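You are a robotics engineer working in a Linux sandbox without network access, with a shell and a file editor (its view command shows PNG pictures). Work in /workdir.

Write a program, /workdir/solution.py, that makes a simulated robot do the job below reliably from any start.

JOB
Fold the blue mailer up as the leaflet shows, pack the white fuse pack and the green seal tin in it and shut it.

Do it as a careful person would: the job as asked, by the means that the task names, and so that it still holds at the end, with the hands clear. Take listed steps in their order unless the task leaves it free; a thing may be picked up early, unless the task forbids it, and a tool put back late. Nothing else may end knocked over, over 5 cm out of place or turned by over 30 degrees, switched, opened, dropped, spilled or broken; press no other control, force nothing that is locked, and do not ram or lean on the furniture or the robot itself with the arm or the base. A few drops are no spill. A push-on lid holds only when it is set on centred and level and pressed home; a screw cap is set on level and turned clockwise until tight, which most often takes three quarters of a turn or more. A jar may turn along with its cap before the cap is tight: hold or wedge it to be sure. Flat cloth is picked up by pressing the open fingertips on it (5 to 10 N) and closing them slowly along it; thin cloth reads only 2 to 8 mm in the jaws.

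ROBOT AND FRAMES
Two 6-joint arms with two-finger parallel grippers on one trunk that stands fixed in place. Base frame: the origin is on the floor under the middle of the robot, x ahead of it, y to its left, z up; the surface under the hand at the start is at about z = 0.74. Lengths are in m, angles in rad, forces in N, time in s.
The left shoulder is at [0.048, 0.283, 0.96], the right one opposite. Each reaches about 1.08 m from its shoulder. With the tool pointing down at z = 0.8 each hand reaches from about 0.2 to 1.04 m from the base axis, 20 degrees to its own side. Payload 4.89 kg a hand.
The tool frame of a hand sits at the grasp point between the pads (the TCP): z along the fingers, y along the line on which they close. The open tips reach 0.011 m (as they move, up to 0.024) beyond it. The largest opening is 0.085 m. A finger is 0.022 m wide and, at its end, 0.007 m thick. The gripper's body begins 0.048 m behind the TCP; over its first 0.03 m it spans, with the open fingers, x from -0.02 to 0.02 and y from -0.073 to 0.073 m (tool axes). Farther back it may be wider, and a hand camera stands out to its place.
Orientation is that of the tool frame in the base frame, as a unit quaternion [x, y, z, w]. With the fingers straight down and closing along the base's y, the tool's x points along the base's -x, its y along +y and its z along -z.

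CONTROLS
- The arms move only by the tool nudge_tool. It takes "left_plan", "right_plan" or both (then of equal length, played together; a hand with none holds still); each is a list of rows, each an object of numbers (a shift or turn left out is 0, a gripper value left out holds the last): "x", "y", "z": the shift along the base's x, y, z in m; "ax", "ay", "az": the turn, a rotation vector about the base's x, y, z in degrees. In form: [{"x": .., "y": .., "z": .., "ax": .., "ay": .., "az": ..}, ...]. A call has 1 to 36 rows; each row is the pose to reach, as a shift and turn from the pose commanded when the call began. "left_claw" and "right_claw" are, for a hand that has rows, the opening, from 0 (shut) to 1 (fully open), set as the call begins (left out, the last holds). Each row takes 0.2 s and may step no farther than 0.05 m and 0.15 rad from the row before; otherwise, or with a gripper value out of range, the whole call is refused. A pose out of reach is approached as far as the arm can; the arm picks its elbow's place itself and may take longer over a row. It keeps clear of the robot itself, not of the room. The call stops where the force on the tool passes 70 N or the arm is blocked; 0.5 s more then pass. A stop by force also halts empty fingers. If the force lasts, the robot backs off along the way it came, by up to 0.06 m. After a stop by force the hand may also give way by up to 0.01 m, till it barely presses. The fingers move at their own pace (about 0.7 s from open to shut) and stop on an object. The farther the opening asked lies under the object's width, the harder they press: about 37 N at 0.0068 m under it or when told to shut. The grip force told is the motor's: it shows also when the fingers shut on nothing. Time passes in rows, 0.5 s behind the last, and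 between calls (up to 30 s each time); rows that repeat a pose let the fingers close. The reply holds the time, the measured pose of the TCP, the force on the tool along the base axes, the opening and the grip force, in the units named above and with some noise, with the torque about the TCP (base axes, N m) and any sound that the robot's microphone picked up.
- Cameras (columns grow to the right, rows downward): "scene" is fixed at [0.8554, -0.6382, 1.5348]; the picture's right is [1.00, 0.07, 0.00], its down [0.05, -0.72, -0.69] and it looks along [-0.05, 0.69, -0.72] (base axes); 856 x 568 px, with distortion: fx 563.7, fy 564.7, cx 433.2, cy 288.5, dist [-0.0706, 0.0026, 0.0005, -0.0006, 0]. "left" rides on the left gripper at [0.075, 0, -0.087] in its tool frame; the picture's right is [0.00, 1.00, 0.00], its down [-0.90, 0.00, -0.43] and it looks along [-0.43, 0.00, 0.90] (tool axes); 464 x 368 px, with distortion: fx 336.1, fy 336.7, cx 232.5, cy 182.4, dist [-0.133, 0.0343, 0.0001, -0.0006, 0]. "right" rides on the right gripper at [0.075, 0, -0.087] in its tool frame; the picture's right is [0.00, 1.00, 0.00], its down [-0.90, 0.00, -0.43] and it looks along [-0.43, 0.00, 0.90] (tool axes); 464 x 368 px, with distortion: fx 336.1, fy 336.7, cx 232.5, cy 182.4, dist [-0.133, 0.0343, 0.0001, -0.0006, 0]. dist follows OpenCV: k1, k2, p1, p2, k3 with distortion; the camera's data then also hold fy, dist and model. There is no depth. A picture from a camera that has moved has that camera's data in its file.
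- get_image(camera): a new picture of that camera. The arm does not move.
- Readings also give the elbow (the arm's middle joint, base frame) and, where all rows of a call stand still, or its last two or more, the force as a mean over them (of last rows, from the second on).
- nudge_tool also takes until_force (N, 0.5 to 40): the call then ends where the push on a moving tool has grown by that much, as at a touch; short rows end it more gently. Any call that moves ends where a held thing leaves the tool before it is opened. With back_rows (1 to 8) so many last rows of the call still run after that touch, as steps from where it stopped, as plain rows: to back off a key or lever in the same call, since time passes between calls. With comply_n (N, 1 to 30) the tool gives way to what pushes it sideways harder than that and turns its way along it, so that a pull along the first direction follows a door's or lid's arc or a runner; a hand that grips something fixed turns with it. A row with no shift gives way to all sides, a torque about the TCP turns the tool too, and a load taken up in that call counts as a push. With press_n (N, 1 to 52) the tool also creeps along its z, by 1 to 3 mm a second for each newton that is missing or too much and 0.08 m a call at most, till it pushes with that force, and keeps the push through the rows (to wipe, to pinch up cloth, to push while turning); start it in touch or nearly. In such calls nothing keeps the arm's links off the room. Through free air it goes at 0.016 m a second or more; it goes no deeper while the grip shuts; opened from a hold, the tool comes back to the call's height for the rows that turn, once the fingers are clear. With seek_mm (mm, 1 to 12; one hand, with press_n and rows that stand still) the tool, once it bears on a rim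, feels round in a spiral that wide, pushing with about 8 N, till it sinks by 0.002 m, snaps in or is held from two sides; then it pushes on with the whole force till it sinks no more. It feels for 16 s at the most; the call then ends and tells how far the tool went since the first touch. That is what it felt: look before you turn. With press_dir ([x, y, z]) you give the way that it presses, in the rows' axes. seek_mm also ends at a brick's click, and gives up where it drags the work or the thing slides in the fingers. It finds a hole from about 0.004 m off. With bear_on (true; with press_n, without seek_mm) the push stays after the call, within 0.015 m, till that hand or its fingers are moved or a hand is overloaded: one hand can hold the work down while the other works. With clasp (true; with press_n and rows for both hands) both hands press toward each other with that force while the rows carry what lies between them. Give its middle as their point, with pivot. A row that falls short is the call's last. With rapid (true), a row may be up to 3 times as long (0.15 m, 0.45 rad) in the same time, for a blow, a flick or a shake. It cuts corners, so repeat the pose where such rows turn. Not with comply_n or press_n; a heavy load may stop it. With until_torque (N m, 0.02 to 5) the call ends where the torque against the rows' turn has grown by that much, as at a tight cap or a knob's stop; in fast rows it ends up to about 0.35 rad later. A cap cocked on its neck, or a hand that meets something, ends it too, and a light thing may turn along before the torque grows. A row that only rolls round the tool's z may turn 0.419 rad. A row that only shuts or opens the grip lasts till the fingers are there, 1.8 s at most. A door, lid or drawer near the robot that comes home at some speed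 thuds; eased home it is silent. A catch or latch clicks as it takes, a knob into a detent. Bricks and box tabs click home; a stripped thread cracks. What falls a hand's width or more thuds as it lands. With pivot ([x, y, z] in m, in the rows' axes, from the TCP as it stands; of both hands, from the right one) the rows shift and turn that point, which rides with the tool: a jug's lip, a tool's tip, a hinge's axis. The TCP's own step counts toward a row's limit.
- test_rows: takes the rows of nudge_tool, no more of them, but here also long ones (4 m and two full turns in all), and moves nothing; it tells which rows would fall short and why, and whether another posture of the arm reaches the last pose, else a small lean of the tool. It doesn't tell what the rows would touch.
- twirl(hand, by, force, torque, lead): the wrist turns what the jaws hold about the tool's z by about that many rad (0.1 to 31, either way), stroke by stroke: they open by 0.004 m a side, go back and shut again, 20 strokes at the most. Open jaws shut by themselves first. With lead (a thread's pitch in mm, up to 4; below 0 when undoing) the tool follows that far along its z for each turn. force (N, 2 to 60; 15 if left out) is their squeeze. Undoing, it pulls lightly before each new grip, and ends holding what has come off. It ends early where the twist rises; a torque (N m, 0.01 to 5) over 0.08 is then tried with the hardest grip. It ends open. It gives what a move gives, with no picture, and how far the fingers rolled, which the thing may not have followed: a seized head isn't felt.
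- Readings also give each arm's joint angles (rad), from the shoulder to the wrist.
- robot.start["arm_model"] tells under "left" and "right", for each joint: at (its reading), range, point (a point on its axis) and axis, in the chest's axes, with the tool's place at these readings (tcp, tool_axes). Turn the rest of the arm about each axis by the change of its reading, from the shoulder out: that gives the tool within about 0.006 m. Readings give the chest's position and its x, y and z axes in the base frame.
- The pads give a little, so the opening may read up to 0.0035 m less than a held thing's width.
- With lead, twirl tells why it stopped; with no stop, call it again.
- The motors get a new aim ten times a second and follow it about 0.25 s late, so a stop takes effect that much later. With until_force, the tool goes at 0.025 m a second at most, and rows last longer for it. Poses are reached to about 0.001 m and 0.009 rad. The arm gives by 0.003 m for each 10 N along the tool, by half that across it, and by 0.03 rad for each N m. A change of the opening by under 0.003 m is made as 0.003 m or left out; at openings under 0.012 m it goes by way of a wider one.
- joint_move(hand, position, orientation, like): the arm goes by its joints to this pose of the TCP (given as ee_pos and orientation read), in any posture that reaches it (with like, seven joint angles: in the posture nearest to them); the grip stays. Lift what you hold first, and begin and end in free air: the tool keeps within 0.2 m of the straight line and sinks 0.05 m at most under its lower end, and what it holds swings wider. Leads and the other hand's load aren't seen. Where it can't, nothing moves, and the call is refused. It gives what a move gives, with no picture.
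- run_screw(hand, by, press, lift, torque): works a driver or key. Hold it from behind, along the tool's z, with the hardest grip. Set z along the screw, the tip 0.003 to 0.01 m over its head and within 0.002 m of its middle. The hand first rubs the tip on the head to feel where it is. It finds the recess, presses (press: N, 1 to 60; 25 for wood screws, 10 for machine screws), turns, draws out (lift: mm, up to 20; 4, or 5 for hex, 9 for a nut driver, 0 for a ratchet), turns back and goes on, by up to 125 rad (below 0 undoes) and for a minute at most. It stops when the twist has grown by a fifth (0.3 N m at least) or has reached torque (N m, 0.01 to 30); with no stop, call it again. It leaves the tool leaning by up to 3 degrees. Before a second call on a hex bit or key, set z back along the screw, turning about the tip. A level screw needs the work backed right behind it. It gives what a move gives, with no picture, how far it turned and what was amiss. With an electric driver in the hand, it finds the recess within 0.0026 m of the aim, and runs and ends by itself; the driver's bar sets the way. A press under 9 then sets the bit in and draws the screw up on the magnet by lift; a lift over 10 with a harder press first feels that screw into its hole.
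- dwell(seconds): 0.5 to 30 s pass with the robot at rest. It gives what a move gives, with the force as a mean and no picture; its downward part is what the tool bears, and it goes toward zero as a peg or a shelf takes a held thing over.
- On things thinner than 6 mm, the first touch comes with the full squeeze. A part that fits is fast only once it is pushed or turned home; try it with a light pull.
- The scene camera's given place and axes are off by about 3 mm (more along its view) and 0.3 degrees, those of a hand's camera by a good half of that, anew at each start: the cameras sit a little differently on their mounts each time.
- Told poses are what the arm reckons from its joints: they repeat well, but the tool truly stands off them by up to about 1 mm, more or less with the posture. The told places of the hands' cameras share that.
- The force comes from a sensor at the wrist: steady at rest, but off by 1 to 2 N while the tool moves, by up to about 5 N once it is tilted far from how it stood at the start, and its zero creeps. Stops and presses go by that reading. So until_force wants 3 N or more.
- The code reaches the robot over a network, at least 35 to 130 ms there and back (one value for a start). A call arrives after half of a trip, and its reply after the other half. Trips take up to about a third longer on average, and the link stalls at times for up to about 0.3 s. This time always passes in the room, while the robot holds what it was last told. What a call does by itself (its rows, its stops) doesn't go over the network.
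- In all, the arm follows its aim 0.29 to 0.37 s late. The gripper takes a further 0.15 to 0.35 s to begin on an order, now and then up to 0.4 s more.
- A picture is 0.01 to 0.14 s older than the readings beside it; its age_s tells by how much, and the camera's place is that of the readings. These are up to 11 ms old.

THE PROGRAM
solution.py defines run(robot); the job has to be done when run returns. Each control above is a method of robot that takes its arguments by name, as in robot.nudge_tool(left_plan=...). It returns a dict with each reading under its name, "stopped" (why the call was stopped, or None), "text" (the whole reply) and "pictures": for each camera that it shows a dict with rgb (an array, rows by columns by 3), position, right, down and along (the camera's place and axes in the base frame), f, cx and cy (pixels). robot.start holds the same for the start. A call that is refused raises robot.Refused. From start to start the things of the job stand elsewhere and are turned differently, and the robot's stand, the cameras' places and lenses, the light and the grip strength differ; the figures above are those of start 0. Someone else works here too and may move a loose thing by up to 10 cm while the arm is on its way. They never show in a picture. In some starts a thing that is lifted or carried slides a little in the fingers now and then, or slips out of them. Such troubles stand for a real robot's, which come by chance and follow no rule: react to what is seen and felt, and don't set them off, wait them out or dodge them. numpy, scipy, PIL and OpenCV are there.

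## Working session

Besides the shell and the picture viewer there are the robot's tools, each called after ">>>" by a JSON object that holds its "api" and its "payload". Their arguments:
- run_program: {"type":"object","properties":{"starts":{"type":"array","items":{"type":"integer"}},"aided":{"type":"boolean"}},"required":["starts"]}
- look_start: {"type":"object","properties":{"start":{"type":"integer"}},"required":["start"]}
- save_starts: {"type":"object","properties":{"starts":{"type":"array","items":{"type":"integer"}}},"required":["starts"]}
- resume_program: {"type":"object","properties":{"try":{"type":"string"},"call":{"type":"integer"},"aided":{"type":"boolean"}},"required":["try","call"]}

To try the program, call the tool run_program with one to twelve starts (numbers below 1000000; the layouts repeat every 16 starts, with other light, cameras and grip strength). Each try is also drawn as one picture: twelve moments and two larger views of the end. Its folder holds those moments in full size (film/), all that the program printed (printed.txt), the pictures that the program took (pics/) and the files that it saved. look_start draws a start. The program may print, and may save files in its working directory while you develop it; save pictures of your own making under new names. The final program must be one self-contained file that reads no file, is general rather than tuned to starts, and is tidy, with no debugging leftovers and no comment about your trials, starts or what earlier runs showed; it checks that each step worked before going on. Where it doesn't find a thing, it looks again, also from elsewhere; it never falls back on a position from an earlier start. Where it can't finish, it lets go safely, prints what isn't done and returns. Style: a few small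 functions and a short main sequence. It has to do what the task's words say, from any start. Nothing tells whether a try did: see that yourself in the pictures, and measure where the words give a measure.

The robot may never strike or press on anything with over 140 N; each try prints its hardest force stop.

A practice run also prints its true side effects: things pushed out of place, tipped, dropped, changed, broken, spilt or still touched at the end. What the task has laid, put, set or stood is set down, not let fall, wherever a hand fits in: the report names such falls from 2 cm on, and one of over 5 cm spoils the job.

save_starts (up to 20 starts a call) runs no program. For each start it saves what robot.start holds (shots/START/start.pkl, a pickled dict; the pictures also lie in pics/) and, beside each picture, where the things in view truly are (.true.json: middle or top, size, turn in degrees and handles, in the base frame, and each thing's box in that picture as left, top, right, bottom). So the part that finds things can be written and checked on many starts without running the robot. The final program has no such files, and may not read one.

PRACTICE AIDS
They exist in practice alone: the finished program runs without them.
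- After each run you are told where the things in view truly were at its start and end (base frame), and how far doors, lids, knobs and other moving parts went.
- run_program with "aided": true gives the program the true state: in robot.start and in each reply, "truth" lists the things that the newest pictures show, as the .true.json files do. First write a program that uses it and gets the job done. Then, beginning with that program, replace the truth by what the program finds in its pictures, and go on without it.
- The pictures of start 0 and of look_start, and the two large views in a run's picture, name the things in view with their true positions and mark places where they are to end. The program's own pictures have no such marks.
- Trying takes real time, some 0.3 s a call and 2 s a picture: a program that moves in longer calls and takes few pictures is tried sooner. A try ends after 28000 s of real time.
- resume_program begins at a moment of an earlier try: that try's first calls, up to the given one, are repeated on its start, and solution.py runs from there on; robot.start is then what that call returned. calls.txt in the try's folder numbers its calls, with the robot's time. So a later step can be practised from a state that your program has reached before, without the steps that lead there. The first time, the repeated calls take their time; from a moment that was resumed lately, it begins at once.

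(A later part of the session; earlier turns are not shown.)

View /workdir/view/a.png

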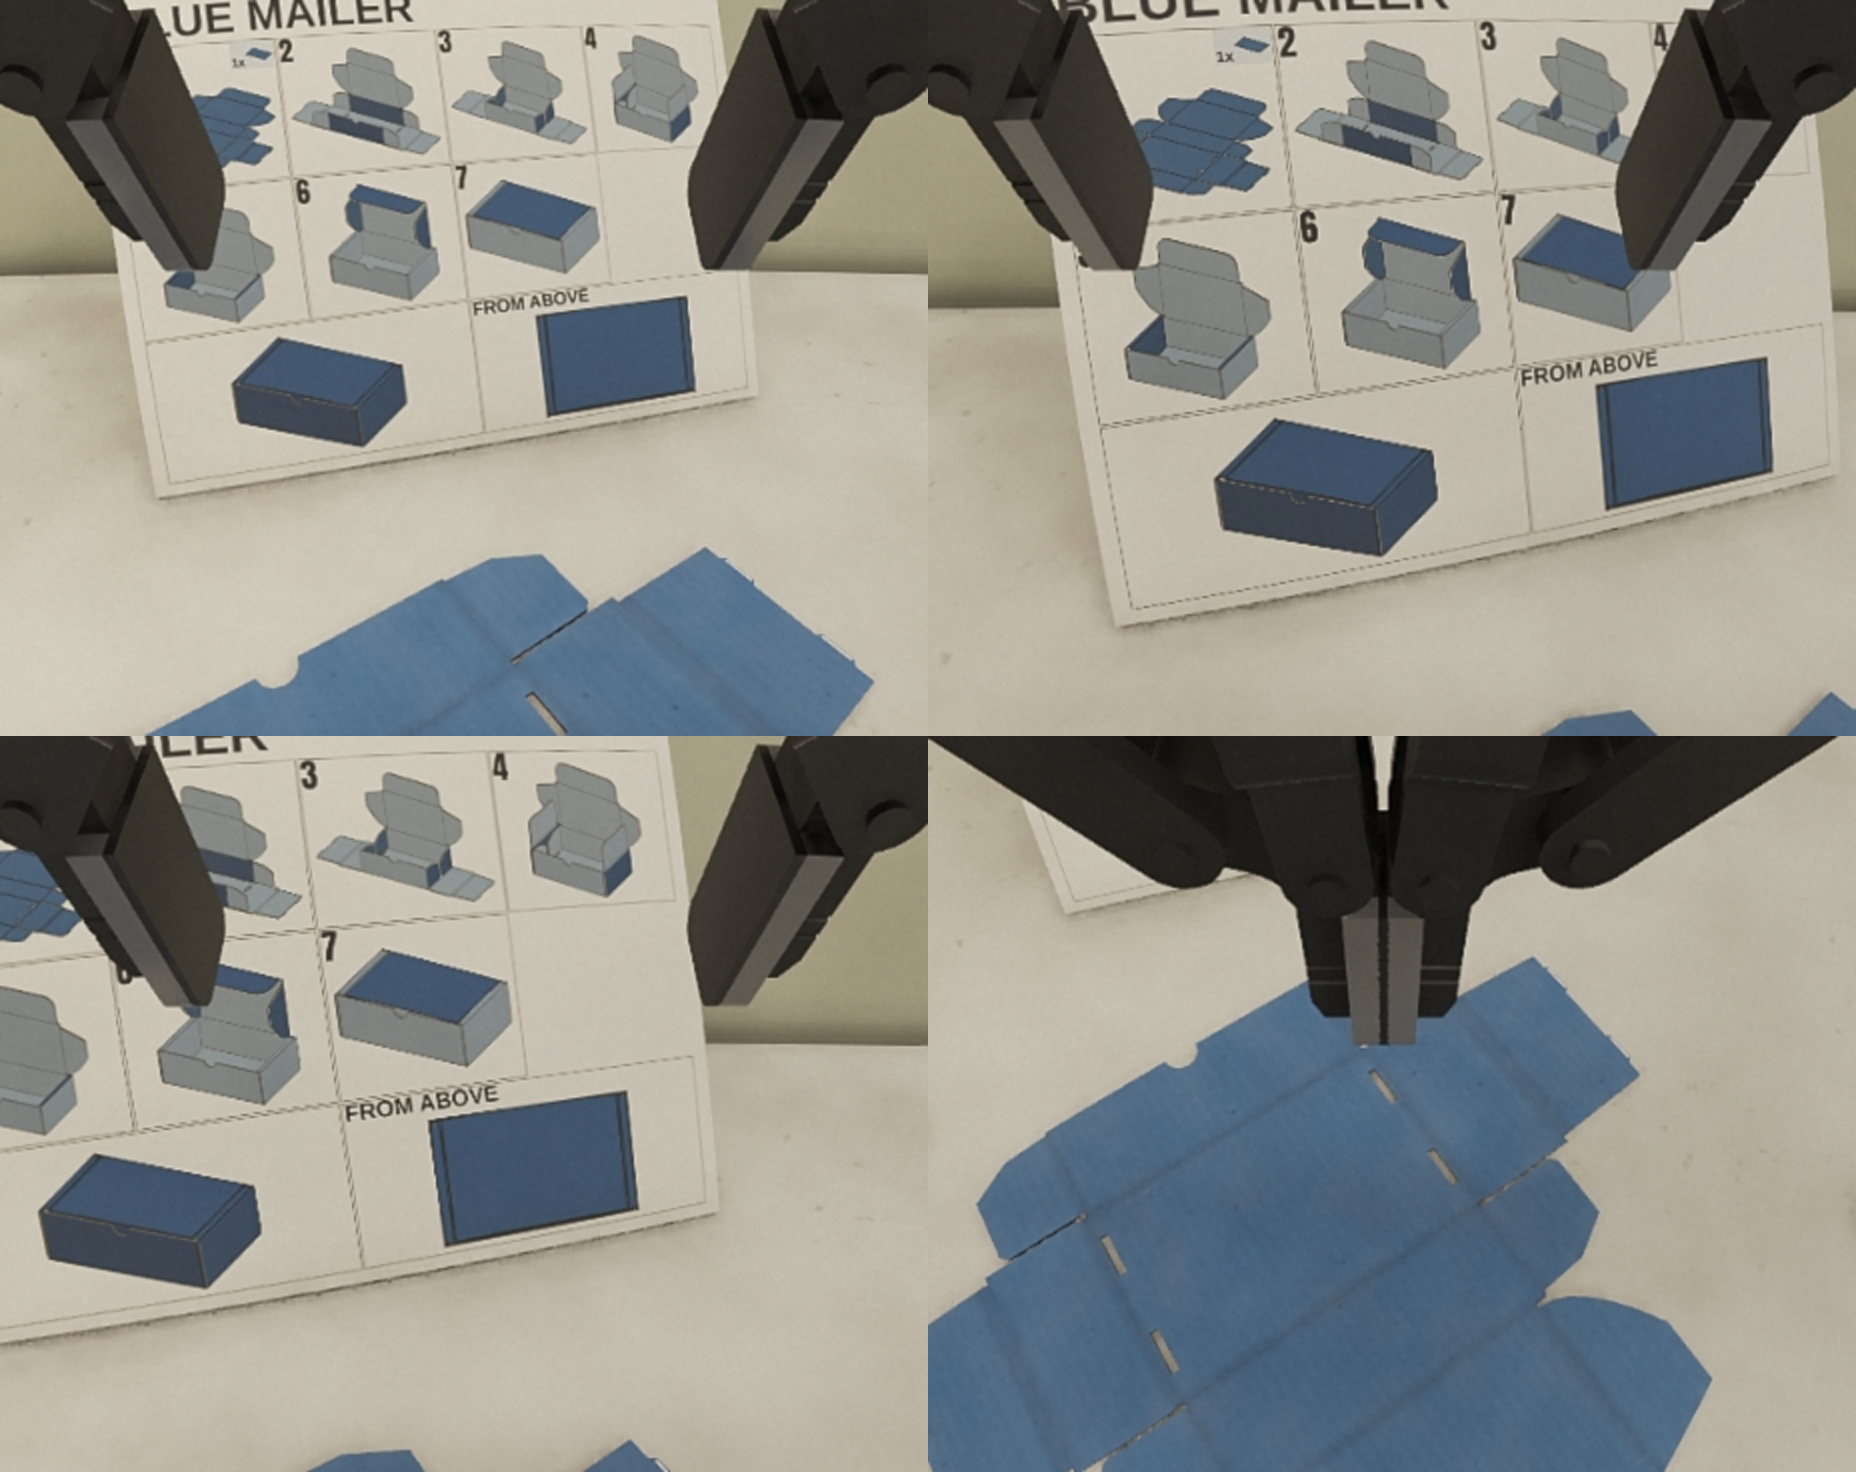

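```bash
cd /workdir; which gcc g++ cc clang; python3 --version; ls $(python3 -c "import numpy,os;print(os.path.dirname(os.path.dirname(numpy.__file__)))"); cat > vis.py <<'E'
import cv2, json, numpy as np
def load(p):
    c=json.load(open(p+'.json')); c['rgb']=cv2.imread(p+'.png')[:,:,::-1]; return c
def project(c,P):
    d=np.asarray(P,float)-np.array(c['position'])
    z=d@np.array(c['along']); x=d@np.array(c['right'])/z; y=d@np.array(c['down'])/z
    k1,k2,p1,p2,k3=c['dist']; r=x*x+y*y; s=1+k1*r+k2*r*r+k3*r**3
    u=x*s+2*p1*x*y+p2*(r+2*x*x); v=y*s+p1*(r+2*y*y)+2*p2*x*y
    return np.stack([c['f']*u+c['cx'],c['fy']*v+c['cy']],-1)
def rect(c,cen,yaw,xr,yr,res,z):
    xs=np.arange(xr[0],xr[1],res); ys=np.arange(yr[1],yr[0],-res)
    X,Y=np.meshgrid(xs,ys); a=np.radians(yaw)
    P=np.stack([cen[0]+X*np.cos(a)-Y*np.sin(a),cen[1]+X*np.sin(a)+Y*np.cos(a),0*X+z],-1)
    uv=project(c,P).astype(np.float32)
    return cv2.remap(np.ascontiguousarray(c['rgb']),uv[...,0],uv[...,1],cv2.INTER_CUBIC)
E
python3 -c "
from vis import *
c=load('shots/8/pics/000_scene')
im=rect(c,[.757,-.009],-127,(-.25,.25),(-.14,.31),.0004,.743)[:,:,::-1].copy()
for x in range(-240,250,20):
    u=int((x+250)/.4); cv2.line(im,(u,0),(u,12),(0,0,255),1); cv2.putText(im,str(x),(u-14,26),0,.4,(0,0,255),1)
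for y in range(-120,310,20):
    v=int((310-y)/.4); cv2.line(im,(0,v),(12,v),(0,0,255),1); cv2.putText(im,str(y),(14,v+4),0,.4,(0,0,255),1)
cv2.imwrite('view/a.png',im)"
```

```text
Python 3.13.15
OpenGL
PIL
__pycache__
absl
absl_py-2.2.2.dist-info
etils
etils-1.12.0.dist-info
fsspec
fsspec-2024.12.0.dist-info
glfw
glfw-2.10.0.dist-info
importlib_resources
importlib_resources-6.4.4.dist-info
mujoco
mujoco-3.10.0.dist-info
mujoco.libs
numpy
numpy-2.3.5.dist-info
numpy.libs
pillow-12.3.0.dist-info
pillow.libs
pyopengl-3.1.10.dist-info
scipy
scipy-1.16.1.dist-info
scipy.libs
typing_extensions-4.15.0.dist-info
typing_extensions.py
zipp
zipp-3.21.0.dist-infowhich: no gcc in (/usr/local/sbin:/usr/local/bin:/usr/sbin:/usr/bin:/sbin:/bin)
which: no g++ in (/usr/local/sbin:/usr/local/bin:/usr/sbin:/usr/bin:/sbin:/bin)
which: no cc in (/usr/local/sbin:/usr/local/bin:/usr/sbin:/usr/bin:/sbin:/bin)
which: no clang in (/usr/local/sbin:/usr/local/bin:/usr/sbin:/usr/bin:/sbin:/bin)
```

View /workdir/view/a.png

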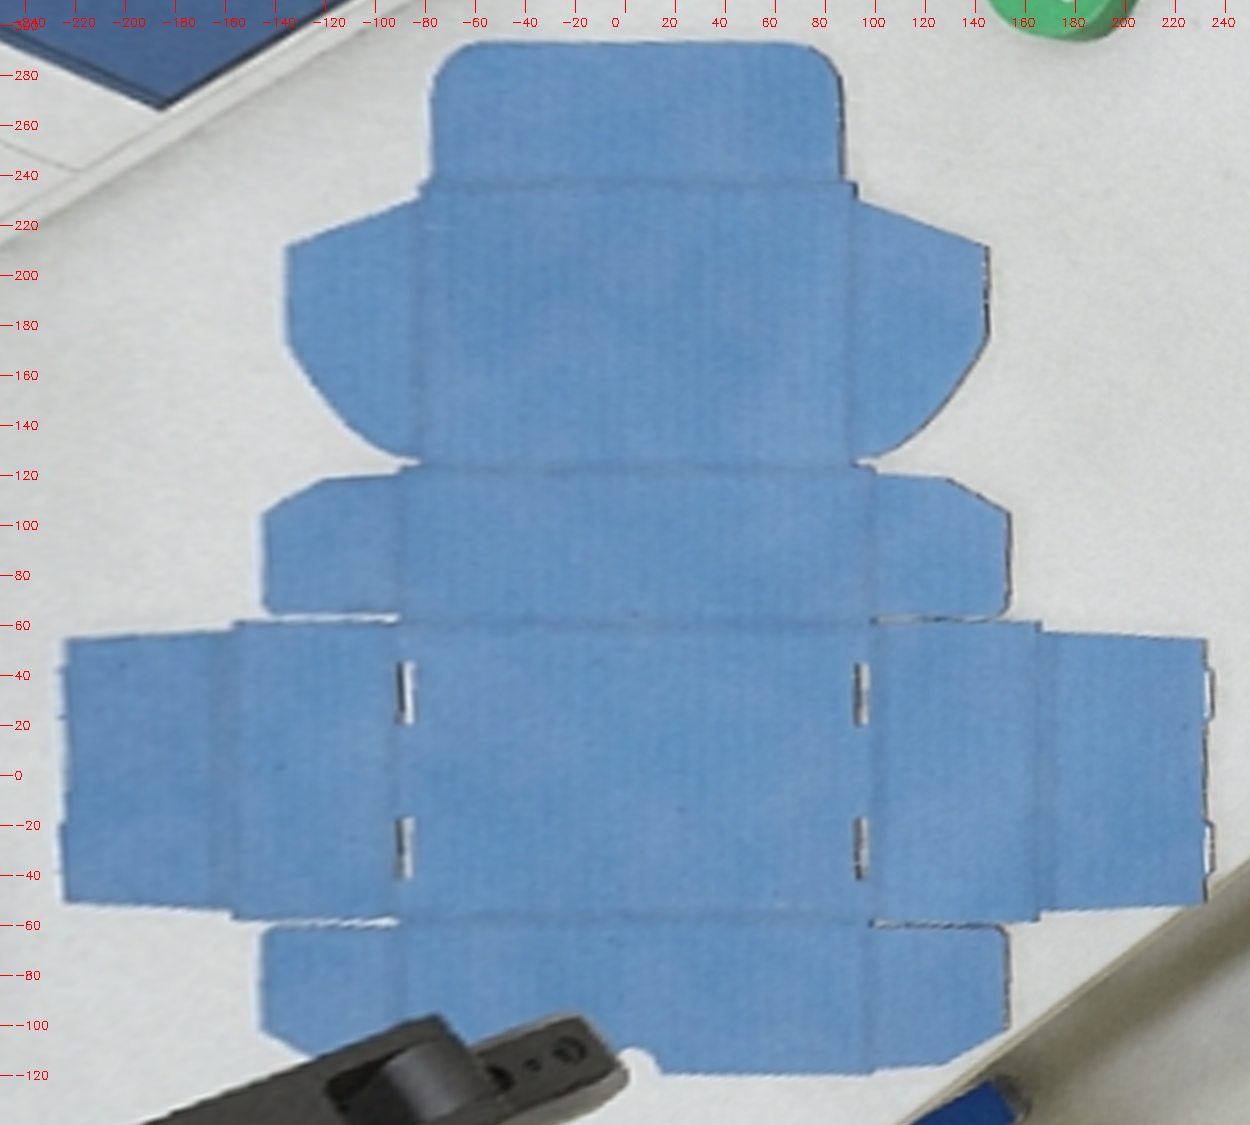

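```bash
cd /workdir
cat > dev.py <<'E'
import numpy as np, cv2
from scipy.spatial.transform import Rotation as Rot
np.set_printoptions(precision=1,suppress=True,linewidth=200)
TIP=0.024
def unit(v): v=np.array(v,float); return v/np.linalg.norm(v)
def frame(z,y=None,x=None):
    z=unit(z)
    if y is None: y=np.cross(z,x)
    y=np.array(y,float); y=unit(y-z*(y@z))
    return Rot.from_matrix(np.c_[np.cross(y,z),y,z])
SH={'front wall':'F','back wall':'B','lid':'lid','tuck flap':'tuck'}
for s in ('left','right'):
    for a,b in (('front ear','fe'),('back ear','be'),('outer wall','o'),('wall top','t'),('inner wall','i'),('lid wing','w')): SH[s+' '+a]=s[0].upper()+b
class Dev:
    def __init__(s,robot):
        s.r=robot; s.st=robot.start; s.cmd={}; s.T={}
        for h in ('left','right'): s.sync(h)
        s.take(s.st)
    def take(s,st):
        for t in st.get('truth',[]) if isinstance(st.get('truth',[]),list) else st['truth']['things']: s.T[t['name']]=t
    def sync(s,h): s.cmd[h]=(np.array(s.st[h+'_ee_pos']),Rot.from_quat(s.st[h+'_orientation']))
    def setbox(s,c=None,yaw=None):
        m=s.T.get('blue mailer')
        if c is None: c,yaw=m['centre'],m['yaw']
        s.c=np.array([c[0],c[1],0.74]); s.B=Rot.from_euler('z',yaw,degrees=True); s.yaw=yaw
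    def pose(s,p,R,tip=TIP):
        Rw=s.B*R
        return s.c+s.B.apply(np.array(p,float)/1000)-Rw.apply([0,0,tip]),Rw
    def tip(s,h,tip=TIP):
        R=Rot.from_quat(s.st[h+'_orientation'])
        return s.B.inv().apply(np.array(s.st[h+'_ee_pos'])+R.apply([0,0,tip])-s.c)*1000
    def force(s,h): return s.B.inv().apply(s.st[h+'_contact_force'])
    def rep(s,tag,hs=('left','right')):
        print(tag,' '.join(f"{h[0]} {s.tip(h)} F{s.force(h)} w{s.st[h+'_grip_width']*1000:.1f}" for h in hs))
    def look(s,tag='',cams=('scene',),only=None):
        seen={}
        for c in cams:
            st=s.r.get_image(camera=c); s.take(st)
            tr=st.get('truth',[]); tr=tr if isinstance(tr,list) else tr['things']
            for t in tr: seen[t['name']]=t
        m=seen.get('blue mailer')
        out=' '.join(f"{SH[n[12:]]}={t['now']:.0f}" for n,t in sorted(seen.items()) if 'now' in t and n[12:] in SH and abs(t['now'])>0.6)
        print('#',tag,out,'| box',(s.B.inv().apply(np.array(m['centre'])-s.c)*1000,round(m['yaw']-s.yaw),m['tilt']) if m else None)
    def dense(s,h,poses,v,w):
        out=[]; p0,R0=s.cmd[h]
        for p,R in poses:
            rv=(R*R0.inv()).as_rotvec(); n=max(1,int(np.ceil(max(np.linalg.norm(p-p0)/v,np.linalg.norm(rv)/w))))
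            out+=[(p0+(p-p0)*k/n,Rot.from_rotvec(rv*k/n)*R0) for k in range(1,n+1)]
            p0,R0=p,R
        return out
    def move(s,left=None,right=None,v=0.04,w=0.13,lc=None,rc=None,**kw):
        P={h:s.dense(h,x if isinstance(x,list) else [x],v,w) for h,x in (('left',left),('right',right)) if x is not None}
        n=max(map(len,P.values()))
        for h in P: P[h]+=[P[h][-1]]*(n-len(P[h]))
        for i in range(0,n,36):
            a=dict(kw)
            for h in P:
                p0,R0=s.cmd[h]
                a[h+'_plan']=[dict(zip(['x','y','z','ax','ay','az'],map(float,np.r_[p-p0,np.degrees((R*R0.inv()).as_rotvec())]))) for p,R in P[h][i:i+36]]
                c=lc if h=='left' else rc
                if c is not None: a[h+'_claw']=c
            s.st=s.r.nudge_tool(**a)
            odd={k:v for k,v in s.st.items() if 'reach' in k or 'sound' in k or 'heard' in k}
            if odd: print('!!',odd)
            for h in P: s.cmd[h]=P[h][min(i+35,n-1)]
            if s.st['stopped'] or 'press_n' in kw or any('reach' in k for k in odd):
                for h in P: s.sync(h)
            if s.st['stopped']:
                if 'until_force' not in kw: print('STOP',s.st['stopped'])
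                return s.st['stopped']
    def go(s,h,poses,claw=None,**kw):
        return s.move(**{h:poses,h[0]+'c':claw},**kw)
    def rel(s,h,d,**kw):
        p,R=s.cmd[h]; return s.go(h,(p+s.B.apply(np.array(d,float)/1000),R),**kw)
E
cat > solution.py <<'E'
import sys; sys.path.insert(0,'/workdir')
from dev import *
def run(robot):
    d=Dev(robot); d.setbox()
    D=frame([0,0,-1],x=[0,-1,0])     # camera toward box front
    S=frame([0,0,-1],x=[1,0,0])
    d.move(left=d.pose([-30,0,30],D),right=d.pose([245,0,30],S),lc=0,rc=0)
    d.rep('above')
    print(d.go('left',d.pose([-30,0,-5],D),v=0.003,until_force=4)); d.rep('touch'); print(d.st['text'])
    d.rel('left',[0,0,0],press_n=15,bear_on=True); d.rep('press')
    d.go('right',d.pose([245,0,-5],S),v=0.002,until_force=3); d.rep('touch')
    d.rel('right',[0,0,0]); d.rep('same')
    z=d.tip('right')[2]
    d.rel('right',[0,0,1.2]); d.rep('up')
    d.rel('right',[-12,0,0],v=0.001,until_force=4); d.rep('edge')
    p=d.tip('right'); r=60.3
    for a in (3,6,10,15,20,25):
        t=np.radians(a)
        d.go('right',d.pose(p+[r*(np.cos(t)-1)-0.5,0,r*np.sin(t)],S),v=0.002); d.rep(f'a{a}',['right'])
    d.look('lift',('scene','right'))
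E
```

```text
(no output)
```

>>> {"api": "run_program", "payload": {"starts": [13], "aided": true}}

```text
start 13: the program ran to its end; ended at 23 s after 15 calls; force stops 0; side effects: kit box is still touched; kit box right inner is still touched; picture: runs/003_start13/film.png
truly, at the start (base frame, m): blue mailer middle [0.75, -0.007, 0.741], turned -93.0 degrees; white fuse pack middle [0.749, 0.314, 0.749], turned 180.0 degrees; blue mailer inside top [0.754, -0.007, 0.743], turned -93.0 degrees; green seal tin middle [0.734, -0.315, 0.749], turned -176.0 degrees; blue mailer left inner wall middle [0.761, 0.192, 0.741], turned to 0.0 degrees (shut 90.0, open 0.0); blue mailer left wall top middle [0.759, 0.158, 0.741], turned to 0.0 degrees (shut 90.0, open 0.0); blue mailer left front ear middle [0.668, 0.119, 0.741], turned to -0.0 degrees (shut 90.0, open 0.0); blue mailer left outer wall middle [0.758, 0.123, 0.741], turned to -0.0 degrees (shut 90.0, open 0.0); blue mailer right front ear middle [0.655, -0.123, 0.741], turned to -0.0 degrees (shut 90.0, open 0.0); blue mailer right inner wall middle [0.74, -0.206, 0.741], turned to 0.0 degrees (shut 90.0, open 0.0); blue mailer left back ear middle [0.846, 0.109, 0.741], turned to 0.0 degrees (shut 90.0, open 0.0); blue mailer right wall top middle [0.741, -0.171, 0.741], turned to 0.0 degrees (shut 90.0, open 0.0); blue mailer right outer wall middle [0.743, -0.137, 0.741], turned to -0.0 degrees (shut 90.0, open 0.0); blue mailer front wall middle [0.66, -0.002, 0.741], turned to 0.0 degrees (shut 90.0, open 0.0); blue mailer left lid wing middle [0.936, 0.094, 0.741], turned to 0.0 degrees (shut 90.0, open 0.0); blue mailer right back ear middle [0.833, -0.133, 0.741],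 turned to 0.0 degrees (shut 90.0, open 0.0)
truly, at the end (base frame, m): blue mailer middle [0.751, -0.007, 0.741], turned -93.0 degrees; white fuse pack middle [0.749, 0.314, 0.749], turned 180.0 degrees; green seal tin middle [0.734, -0.315, 0.749], turned -176.0 degrees; blue mailer right inner wall middle [0.74, -0.203, 0.757], turned to 7.8 degrees (shut 90.0, open 0.0); blue mailer front wall middle [0.661, -0.002, 0.741], turned to 0.0 degrees (shut 90.0, open 0.0); blue mailer back wall middle [0.841, -0.012, 0.741], turned to 0.0 degrees (shut 90.0, open 0.0); blue mailer left outer wall middle [0.758, 0.123, 0.741], turned to 0.0 degrees (shut 90.0, open 0.0); blue mailer right outer wall middle [0.744, -0.136, 0.744], turned to 3.7 degrees (shut 90.0, open 0.0); blue mailer left front ear middle [0.668, 0.119, 0.742], turned to 0.0 degrees (shut 90.0, open 0.0); blue mailer left back ear middle [0.846, 0.11, 0.741], turned to 0.0 degrees (shut 90.0, open 0.0); blue mailer left wall top middle [0.76, 0.158, 0.742], turned to -0.0 degrees (shut 90.0, open 0.0); blue mailer right front ear middle [0.655, -0.123, 0.742], turned to 0.0 degrees (shut 90.0, open 0.0); blue mailer right back ear middle [0.833, -0.132, 0.741], turned to 0.0 degrees (shut 90.0, open 0.0); blue mailer left inner wall middle [0.762, 0.192, 0.742], turned to -0.0 degrees (shut 90.0, open 0.0); blue mailer lid middle [0.93, -0.016, 0.742], turned to -0.0 degrees (shut 90.0, open 0.0); blue mailer left lid wing middle [0.937, 0.094, 0.741], turned to 0.0 degrees (shut 90.0, open 0.0)
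truly, parts that move: blue mailer left inner wall turns from 90 (shut) to 0 (open) degrees: 0 at the start, 0 to 0 on the way, -0 at the end; blue mailer left wall top turns from 90 (shut) to 0 (open) degrees: 0 at the start, 0 to 0 on the way, -0 at the end; blue mailer left front ear turns from 90 (shut) to 0 (open) degrees: -0 at the start, -0 to -0 on the way, 0 at the end; blue mailer left outer wall turns from 90 (shut) to 0 (open) degrees: -0 at the start, -0 to -0 on the way, 0 at the end; blue mailer right front ear turns from 90 (shut) to 0 (open) degrees: -0 at the start, -0 to -0 on the way, 0 at the end; blue mailer right inner wall turns from 90 (shut) to 0 (open) degrees: 0 at the start, 0 to 7.8 on the way, 7.8 at the end; blue mailer left back ear turns from 90 (shut) to 0 (open) degrees: 0 at the start, 0 to 0 on the way, 0 at the end; blue mailer right wall top turns from 90 (shut) to 0 (open) degrees: 0 at the start, 0 to 8 on the way, 8 at the end
above l [-29.9  -0.3  29.5] F[ 0.7 -0.4  0.2] w0.0 r [245.3   0.4  29.8] F[-0.2  0.8  0. ] w0.0
stopped in row 12 (left hand): the force on the tool changed by as much as was asked; the commanded pose now lies on the row's line, as far along as the tool got
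touch l [-29.5   0.1   2.8] F[-0.1 -0.   0.9] w0.0 r [245.2   0.   29.7] F[0.2 0.2 0. ] w0.0
clock: 6.0
left_ee_pos: [0.7516, 0.0226, 0.7668]
left_orientation: [0.027, 1.0, -0.002, 0.0]
left_contact_force: [0.0, 0.1, 0.9]
left_moment: [0.01, 0.02, 0.01]
left_grip_width: 0.0
left_finger_force: 34.0
left_joint angles: [0.353, 0.955, 0.0, 1.14, 2.096, 1.567, 0.298]
left_elbow: [0.3829, 0.294, 1.2051]
right_ee_pos: [0.7372, -0.2519, 0.7937]
right_orientation: [-0.689, 0.725, 0.001, 0.001]
right_contact_force: [0.2, -0.2, 0.0]
right_moment: [0.04, 0.01, -0.01]
right_grip_width: 0.0
right_finger_force: 35.3
right_joint angles: [0.049, 0.714, 0.0, 1.532, 2.248, 1.569, -1.471]
right_elbow: [0.338, -0.399, 1.281]
left joints allow a turn about the tool's z of: [3.316, -2.618]
chest position: [-0.0001, 0.0001, 0.9598]
chest axes: [[1.0, 0.0, 0.0], [0.0, 1.0, 0.0], [0.0, 0.0, 1.0]]
stopped in row 12 (left hand): the force on the tool changed by as much as was asked; the commanded pose now lies on the row's line, as far along as the tool got
press l [-29.5   0.1   2.5] F[-1.2 -3.4 11.4] w0.0 r [245.1  -0.1  30. ] F[0.2 0.1 0.1] w0.0
touch l [-29.4   0.1   2.5] F[-1.7 -4.5 15.8] w0.0 r [245.1  -0.7   0.1] F[0.6 0.4 0. ] w0.0
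same l [-29.4   0.1   2.5] F[-1.7 -4.7 15.7] w0.0 r [245.1  -0.7   0.3] F[0.5 0.7 0.1] w0.0
up l [-29.5   0.2   2.5] F[-1.7 -4.4 15.6] w0.0 r [245.4  -0.4   0.8] F[0.3 0.5 0. ] w0.0
edge l [-29.5   0.2   2.5] F[-1.6 -4.5 15.8] w0.0 r [239.7  -0.7   0.5] F[1.4 0.9 0.4] w0.0
a3 r [239.6  -0.2   4. ] F[ 2.8  0.7 -0.5] w0.0
a6 r [239.4  -0.3   7. ] F[ 3.1  0.8 -0.7] w0.0
a10 r [239.2  -0.3  11.3] F[ 3.6  0.4 -0.7] w0.0
a15 r [238.5  -0.4  16.3] F[ 5.6  0.3 -0.6] w0.0
a20 r [237.5  -0.3  21.6] F[5.2 0.2 0. ] w0.0
a25 r [235.7   0.1  26.6] F[ 6.7 -0.7  1.2] w0.0
# lift Ri=8 Ro=4 Rt=8 | box (array([-0.1,  1. ,  1. ]), 0, 0)
```

```bash
cd /workdir; head -40 $(ls -d runs/* | tail -1)/printed.txt | cut -c1-220 | head -12
```

```text
above l [-29.9  -0.3  29.5] F[ 0.7 -0.4  0.2] w0.0 r [245.3   0.4  29.8] F[-0.2  0.8  0. ] w0.0
stopped in row 12 (left hand): the force on the tool changed by as much as was asked; the commanded pose now lies on the row's line, as far along as the tool got
touch l [-29.5   0.1   2.8] F[-0.1 -0.   0.9] w0.0 r [245.2   0.   29.7] F[0.2 0.2 0. ] w0.0
clock: 6.0
left_ee_pos: [0.7516, 0.0226, 0.7668]
left_orientation: [0.027, 1.0, -0.002, 0.0]
left_contact_force: [0.0, 0.1, 0.9]
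left_moment: [0.01, 0.02, 0.01]
left_grip_width: 0.0
left_finger_force: 34.0
left_joint angles: [0.353, 0.955, 0.0, 1.14, 2.096, 1.567, 0.298]
left_elbow: [0.3829, 0.294, 1.2051]
```

```bash
cd /workdir; cat > solution.py <<'E'
import sys; sys.path.insert(0,'/workdir')
from dev import *
def run(robot):
    d=Dev(robot); d.setbox()
    L=frame([0.45,0,-1],x=[0,-1,0])
    D=frame([0,0,-1],x=[0,-1,0])     # camera toward box front
    d.move(left=d.pose([-60,35,20],L),right=d.pose([55,-140,20],D),lc=0,rc=0)
    d.go('left',d.pose([-60,35,-5],L),v=0.003,until_force=4)
    d.rel('left',[0,0,0],press_n=15,bear_on=True,press_dir=[0,0,-1]); d.rep('press')
    d.go('right',d.pose([55,-140,0.8],D),v=0.005)
    d.rel('right',[0,12,0],v=0.001,until_force=4); d.rep('edge')
    p=d.tip('right'); r=62.5
    d.go('right',[d.pose(p+[0,r*(1-np.cos(t))+0.7,r*np.sin(t)],D) for t in np.radians(np.arange(3,31,3))],v=0.005); d.rep('30',['right'])
    def at(a):
        t=np.radians(a)
        if a<=90: return [55,-59-r*np.cos(t)-1.5*np.sin(t)-11,max(1,1.5+r*np.sin(t)-12)]
        return [55,-59-50*np.cos(t)-1.5*np.sin(t)-11,1.5+50*np.sin(t)-1.5*np.cos(t)]
    for A in (45,60,90,110,130,150):
        d.go('right',[d.pose(at(a),D) for a in np.linspace(30,A,8)]+[d.pose(at(A),D)]*4,v=0.01); d.rep(f'{A}',['right'])
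        d.look('held',('right',))
        d.go('right',[d.pose(at(a),D) for a in np.linspace(A,30,8)]+[d.pose([55,-140,10],D)]*4,v=0.01);  d.rep(f'{A}',['right'])
        d.look('free',('right',))
    robot.dwell(seconds=20); d.look('20s',('right','scene'))
E
```

```text
(no output)
```

>>> {"api": "run_program", "payload": {"starts": [13], "aided": true}}

```text
start 13: the program ran to its end; ended at 82 s after 33 calls; force stops 0; side effects: kit box is still touched; picture: runs/004_start13/film.png
truly, at the start (base frame, m): blue mailer middle [0.75, -0.007, 0.741], turned -93.0 degrees; white fuse pack middle [0.749, 0.314, 0.749], turned 180.0 degrees; blue mailer inside top [0.754, -0.007, 0.743], turned -93.0 degrees; green seal tin middle [0.734, -0.315, 0.749], turned -176.0 degrees; blue mailer left inner wall middle [0.761, 0.192, 0.741], turned to 0.0 degrees (shut 90.0, open 0.0); blue mailer left wall top middle [0.759, 0.158, 0.741], turned to 0.0 degrees (shut 90.0, open 0.0); blue mailer left front ear middle [0.668, 0.119, 0.741], turned to -0.0 degrees (shut 90.0, open 0.0); blue mailer left outer wall middle [0.758, 0.123, 0.741], turned to -0.0 degrees (shut 90.0, open 0.0); blue mailer right front ear middle [0.655, -0.123, 0.741], turned to -0.0 degrees (shut 90.0, open 0.0); blue mailer right inner wall middle [0.74, -0.206, 0.741], turned to 0.0 degrees (shut 90.0, open 0.0); blue mailer left back ear middle [0.846, 0.109, 0.741], turned to 0.0 degrees (shut 90.0, open 0.0); blue mailer right wall top middle [0.741, -0.171, 0.741], turned to 0.0 degrees (shut 90.0, open 0.0); blue mailer right outer wall middle [0.743, -0.137, 0.741], turned to -0.0 degrees (shut 90.0, open 0.0); blue mailer front wall middle [0.66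, -0.002, 0.741], turned to 0.0 degrees (shut 90.0, open 0.0); blue mailer left lid wing middle [0.936, 0.094, 0.741], turned to 0.0 degrees (shut 90.0, open 0.0); blue mailer right back ear middle [0.833, -0.133, 0.741], turned to 0.0 degrees (shut 90.0, open 0.0)
truly, at the end (base frame, m): blue mailer middle [0.752, -0.007, 0.741], turned -93.0 degrees; white fuse pack middle [0.749, 0.314, 0.749], turned 180.0 degrees; blue mailer inside top [0.756, -0.007, 0.743], turned -93.0 degrees; green seal tin middle [0.734, -0.315, 0.749], turned -176.0 degrees; blue mailer left outer wall middle [0.758, 0.123, 0.741], turned to 0.0 degrees (shut 90.0, open 0.0); blue mailer left back ear middle [0.847, 0.11, 0.742], turned to 0.0 degrees (shut 90.0, open 0.0); blue mailer front wall middle [0.662, -0.003, 0.742], turned to 0.0 degrees (shut 90.0, open 0.0); blue mailer right front ear middle [0.657, -0.124, 0.742], turned to 0.0 degrees (shut 90.0, open 0.0); blue mailer back wall middle [0.843, -0.011, 0.741], turned to 0.0 degrees (shut 90.0, open 0.0); blue mailer left wall top middle [0.76, 0.158, 0.742], turned to -0.0 degrees (shut 90.0, open 0.0); blue mailer left front ear middle [0.669, 0.118, 0.742], turned to 0.0 degrees (shut 90.0, open 0.0); blue mailer left inner wall middle [0.761, 0.192, 0.742], turned to -0.0 degrees (shut 90.0, open 0.0); blue mailer left lid wing middle [0.937, 0.095, 0.741], turned to 0.0 degrees (shut 90.0, open 0.0); blue mailer lid middle [0.931, -0.015, 0.742], turned to -0.0 degrees (shut 90.0, open 0.0); blue mailer right outer wall middle [0.746, -0.137, 0.742], turned to 0.0 degrees (shut 90.0, open 0.0); blue mailer right wall top middle [0.745, -0.172, 0.742], turned to -0.0 degrees (shut 90.0, open 0.0)
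truly, parts that move: blue mailer left inner wall turns from 90 (shut) to 0 (open) degrees: 0 at the start, 0 to 0 on the way, -0 at the end; blue mailer left wall top turns from 90 (shut) to 0 (open) degrees: 0 at the start, 0 to 0 on the way, -0 at the end; blue mailer left front ear turns from 90 (shut) to 0 (open) degrees: -0 at the start, -0 to -0 on the way, 0 at the end; blue mailer left outer wall turns from 90 (shut) to 0 (open) degrees: -0 at the start, -0 to -0 on the way, 0 at the end; blue mailer right front ear turns from 90 (shut) to 0 (open) degrees: -0 at the start, -0 to -0 on the way, 0 at the end; blue mailer right inner wall turns from 90 (shut) to 0 (open) degrees: 0 at the start, 0 to 0 on the way, 0 at the end; blue mailer left back ear turns from 90 (shut) to 0 (open) degrees: 0 at the start, 0 to 0 on the way, 0 at the end; blue mailer right wall top turns from 90 (shut) to 0 (open) degrees: 0 at the start, 0 to 0 on the way, -0 at the end
press l [-59.7  35.2   3.9] F[-0.2 -0.8  8.9] w0.0 r [  54.9 -140.5   19.9] F[ 0.7  0.6 -0.1] w0.0
edge l [-59.8  36.2   3.7] F[-0.3 -0.3 13.6] w0.0 r [  55.  -131.3    1.2] F[ 0.3 -0.3 -0.1] w0.0
30 r [  54.9 -121.9   32.2] F[ 0.6 -0.5 -0.6] w0.0
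45 r [  54.7 -115.1   33.1] F[ 0.5 -0.1 -0.2] w0.0
# held  | box (array([-0.1,  2. ,  1. ]), 0, 0)
45 r [  55.4 -140.     9.7] F[ 0.1  0.7 -0.3] w0.0
# free  | box (array([-0.1,  2. ,  1. ]), 0, 0)
60 r [  54.8 -102.7   42.5] F[ 0.2  0.  -0.3] w0.0
# held  | box (array([-0.1,  2. ,  1. ]), 0, 0)
60 r [  54.9 -140.    10. ] F[0.2 0.3 0.1] w0.0
# free  | box (array([-0.1,  2. ,  1. ]), 0, 0)
90 r [ 55.  -71.5  51.3] F[ 0.6 -0.2  0.2] w0.0
# held  | box (array([-0.1,  2. ,  1. ]), 0, 0)
90 r [  54.9 -139.8    9.5] F[ 0.7  0.8 -0.3] w0.0
# free  | box (array([-0.1,  2. ,  1. ]), 0, 0)
110 r [ 55.2 -54.7  48.4] F[ 0.4 -0.5  0.1] w0.0
# held  | box (array([-0.1,  2. ,  1. ]), 0, 0)
110 r [  55.2 -140.     9.3] F[0.4 0.8 0.2] w0.0
# free  | box (array([-0.1,  2. ,  1. ]), 0, 0)
130 r [ 54.8 -38.8  40.5] F[ 0.6  0.  -0.4] w0.0
# held  | box (array([-0.1,  2. ,  1. ]), 0, 0)
130 r [  55.2 -140.1   10. ] F[0.5 0.5 0. ] w0.0
# free  | box (array([-0.1,  2. ,  1. ]), 0, 0)
150 r [ 54.7 -27.6  27.3] F[0.6 0.4 0.3] w0.0
# held  | box (array([-0.1,  2. ,  1. ]), 0, 0)
150 r [  55.1 -140.3    9.6] F[0.4 1.3 0.1] w0.0
# free  | box (array([-0.1,  2. ,  1. ]), 0, 0)
# 20s  | box (array([-0.1,  2. ,  1. ]), 0, 0)
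```

```bash
cd /workdir; cat > solution.py <<'E'
import sys; sys.path.insert(0,'/workdir')
from dev import *
def run(robot):
    d=Dev(robot); d.setbox()
    L=frame([0.45,0,-1],x=[0,-1,0])
    D=frame([0,0,-1],x=[0,-1,0])     # camera toward box front
    d.move(left=d.pose([-60,35,12],L),right=d.pose([55,-138,10],D),lc=0,rc=0)
    d.rel('left',[0,0,0],press_n=20,bear_on=True,press_dir=[0,0,-1]); d.rep('press')
    d.go('right',d.pose([55,-136,0.3],D),v=0.005)
    dr=[float(x) for x in d.B.apply([0,1,0])]
    d.rel('right',[0,0,0],press_n=4,press_dir=dr); d.rep('edge')
    p=d.tip('right'); r=62.5
    d.go('right',[d.pose(p+[0,r*(1-np.cos(t)),r*np.sin(t)],D) for t in np.radians(np.arange(2,25,2))],v=0.005,press_n=4,press_dir=dr); d.rep('24')
    d.look('held',('right',))
    def at(a):
        t=np.radians(a)
        if a<=90: return [55,-59-r*np.cos(t)-1.5*np.sin(t)-11,max(1,1.5+r*np.sin(t)-12)]
        return [55,-59-50*np.cos(t)-1.5*np.sin(t)-11,1.5+50*np.sin(t)-1.5*np.cos(t)]
    for A in (60,90,110,130,150):
        d.go('right',[d.pose(at(a),D) for a in np.linspace(30,A,6)]+[d.pose(at(A),D)]*4,v=0.02); d.rep(f'{A}',['right'])
        d.look('held',('right',))
        d.go('right',[d.pose(at(a),D) for a in np.linspace(A,30,6)]+[d.pose([55,-140,10],D)]*4,v=0.02);  d.rep(f'{A}',['right'])
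        d.look('free',('right',))
    robot.dwell(seconds=10); d.look('10s',('right','scene'))
E
```

```text
(no output)
```

>>> {"api": "run_program", "payload": {"starts": [13], "aided": true}}

```text
start 13: the program ran to its end; ended at 50 s after 29 calls; force stops 0; side effects: kit box is still touched; picture: runs/005_start13/film.png
truly, at the start (base frame, m): blue mailer middle [0.75, -0.007, 0.741], turned -93.0 degrees; white fuse pack middle [0.749, 0.314, 0.749], turned 180.0 degrees; blue mailer inside top [0.754, -0.007, 0.743], turned -93.0 degrees; green seal tin middle [0.734, -0.315, 0.749], turned -176.0 degrees; blue mailer left inner wall middle [0.761, 0.192, 0.741], turned to 0.0 degrees (shut 90.0, open 0.0); blue mailer left wall top middle [0.759, 0.158, 0.741], turned to 0.0 degrees (shut 90.0, open 0.0); blue mailer left front ear middle [0.668, 0.119, 0.741], turned to -0.0 degrees (shut 90.0, open 0.0); blue mailer left outer wall middle [0.758, 0.123, 0.741], turned to -0.0 degrees (shut 90.0, open 0.0); blue mailer right front ear middle [0.655, -0.123, 0.741], turned to -0.0 degrees (shut 90.0, open 0.0); blue mailer right inner wall middle [0.74, -0.206, 0.741], turned to 0.0 degrees (shut 90.0, open 0.0); blue mailer left back ear middle [0.846, 0.109, 0.741], turned to 0.0 degrees (shut 90.0, open 0.0); blue mailer right wall top middle [0.741, -0.171, 0.741], turned to 0.0 degrees (shut 90.0, open 0.0); blue mailer right outer wall middle [0.743, -0.137, 0.741], turned to -0.0 degrees (shut 90.0, open 0.0); blue mailer front wall middle [0.66, -0.002, 0.741], turned to 0.0 degrees (shut 90.0, open 0.0); blue mailer left lid wing middle [0.936, 0.094, 0.741], turned to 0.0 degrees (shut 90.0, open 0.0);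 blue mailer right back ear middle [0.833, -0.133, 0.741], turned to 0.0 degrees (shut 90.0, open 0.0)
truly, at the end (base frame, m): blue mailer middle [0.751, -0.007, 0.741], turned -93.0 degrees; white fuse pack middle [0.749, 0.314, 0.749], turned 180.0 degrees; blue mailer inside top [0.755, -0.007, 0.743], turned -93.0 degrees; green seal tin middle [0.734, -0.315, 0.749], turned -176.0 degrees; blue mailer left outer wall middle [0.758, 0.123, 0.742], turned to 0.0 degrees (shut 90.0, open 0.0); blue mailer left back ear middle [0.847, 0.109, 0.742], turned to 0.0 degrees (shut 90.0, open 0.0); blue mailer front wall middle [0.661, -0.002, 0.742], turned to -0.0 degrees (shut 90.0, open 0.0); blue mailer right front ear middle [0.655, -0.123, 0.742], turned to -0.0 degrees (shut 90.0, open 0.0); blue mailer back wall middle [0.842, -0.012, 0.741], turned to 0.0 degrees (shut 90.0, open 0.0); blue mailer left wall top middle [0.76, 0.158, 0.742], turned to -0.0 degrees (shut 90.0, open 0.0); blue mailer left front ear middle [0.669, 0.119, 0.741], turned to 0.0 degrees (shut 90.0, open 0.0); blue mailer left inner wall middle [0.762, 0.192, 0.742], turned to -0.0 degrees (shut 90.0, open 0.0); blue mailer left lid wing middle [0.937, 0.093, 0.741], turned to 0.0 degrees (shut 90.0, open 0.0); blue mailer lid middle [0.93, -0.017, 0.742], turned to -0.0 degrees (shut 90.0, open 0.0); blue mailer right outer wall middle [0.744, -0.137, 0.742], turned to 0.0 degrees (shut 90.0, open 0.0); blue mailer right wall top middle [0.742, -0.171, 0.742], turned to -0.0 degrees (shut 90.0, open 0.0)
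truly, parts that move: blue mailer left inner wall turns from 90 (shut) to 0 (open) degrees: 0 at the start, 0 to 0 on the way, -0 at the end; blue mailer left wall top turns from 90 (shut) to 0 (open) degrees: 0 at the start, 0 to 0 on the way, -0 at the end; blue mailer left front ear turns from 90 (shut) to 0 (open) degrees: -0 at the start, -0 to -0 on the way, 0 at the end; blue mailer left outer wall turns from 90 (shut) to 0 (open) degrees: -0 at the start, -0 to -0 on the way, 0 at the end; blue mailer right front ear turns from 90 (shut) to 0 (open) degrees: -0 at the start, -0 to -0 on the way, -0 at the end; blue mailer right inner wall turns from 90 (shut) to 0 (open) degrees: 0 at the start, 0 to 0 on the way, 0 at the end; blue mailer left back ear turns from 90 (shut) to 0 (open) degrees: 0 at the start, 0 to 0 on the way, 0 at the end; blue mailer right wall top turns from 90 (shut) to 0 (open) degrees: 0 at the start, 0 to 0 on the way, -0 at the end
press l [-59.9  35.    6. ] F[-0.2  1.6  1.1] w0.0 r [  55.1 -138.1    9.9] F[ 0.5  0.5 -0.1] w0.0
edge l [-59.5  35.2   3.4] F[-1.1 -5.  20.5] w0.0 r [  54.8 -135.2    1. ] F[0.9 0.  0.2] w0.0
24 l [-59.6  35.3   3.4] F[-0.7 -4.4 20.1] w0.0 r [  54.9 -115.5   26. ] F[ 0.5  0.1 -0.6] w0.0
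# held  | box (array([-0.1,  1. ,  1. ]), 0, 0)
60 r [  55.5 -103.    43.4] F[ 0.7 -0.5 -0.3] w0.0
# held  | box (array([-0.1,  1. ,  1. ]), 0, 0)
60 r [  55.1 -140.2    9.9] F[-0.   0.5  0. ] w0.0
# free  | box (array([-0.1,  1. ,  1. ]), 0, 0)
90 r [ 55.4 -72.1  52. ] F[-0.2  0.2 -0.4] w0.0
# held  | box (array([-0.1,  1. ,  1. ]), 0, 0)
90 r [  55.4 -140.5   10. ] F[ 0.2  0.7 -0.1] w0.0
# free  | box (array([-0.1,  1. ,  1. ]), 0, 0)
110 r [ 55.4 -55.   48.9] F[ 0.6 -0.2  0. ] w0.0
# held  | box (array([-0.1,  1. ,  1. ]), 0, 0)
110 r [  55.1 -139.8   10.3] F[0.7 0.4 0.3] w0.0
# free  | box (array([-0.1,  1. ,  1. ]), 0, 0)
130 r [ 55.1 -39.3  41. ] F[ 0.3 -0.1 -0.2] w0.0
# held  | box (array([-0.1,  1. ,  1. ]), 0, 0)
130 r [  55.5 -140.3    9.8] F[0.1 1.1 0.1] w0.0
# free  | box (array([-0.1,  1. ,  1. ]), 0, 0)
150 r [ 55.6 -27.8  27.7] F[0.1 0.3 0.3] w0.0
# held  | box (array([-0.1,  1. ,  1. ]), 0, 0)
150 r [  55.1 -140.6    9.6] F[0.4 0.7 0. ] w0.0
# free  | box (array([-0.1,  1. ,  1. ]), 0, 0)
# 10s  | box (array([-0.1,  1. ,  1. ]), 0, 0)
```

```bash
cd /workdir; python3 - <<'E'
s=open('solution.py').read()
s=s.replace("d.go('right',d.pose([55,-136,0.3],D),v=0.005)","d.go('right',d.pose([55,-136,-0.2],D),v=0.005)")
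s=s.replace("d.rel('right',[0,0,0],press_n=4,press_dir=dr)","d.go('right',[d.cmd['right']]*8,press_n=4,press_dir=dr)")
s=s.replace("    d.look('held',('right',))\n    def","    d.look('held',('right',))\n    if d.T['blue mailer front wall']['now']<5: return\n    def")
open('solution.py','w').write(s)
E
```

```text
(no output)
```

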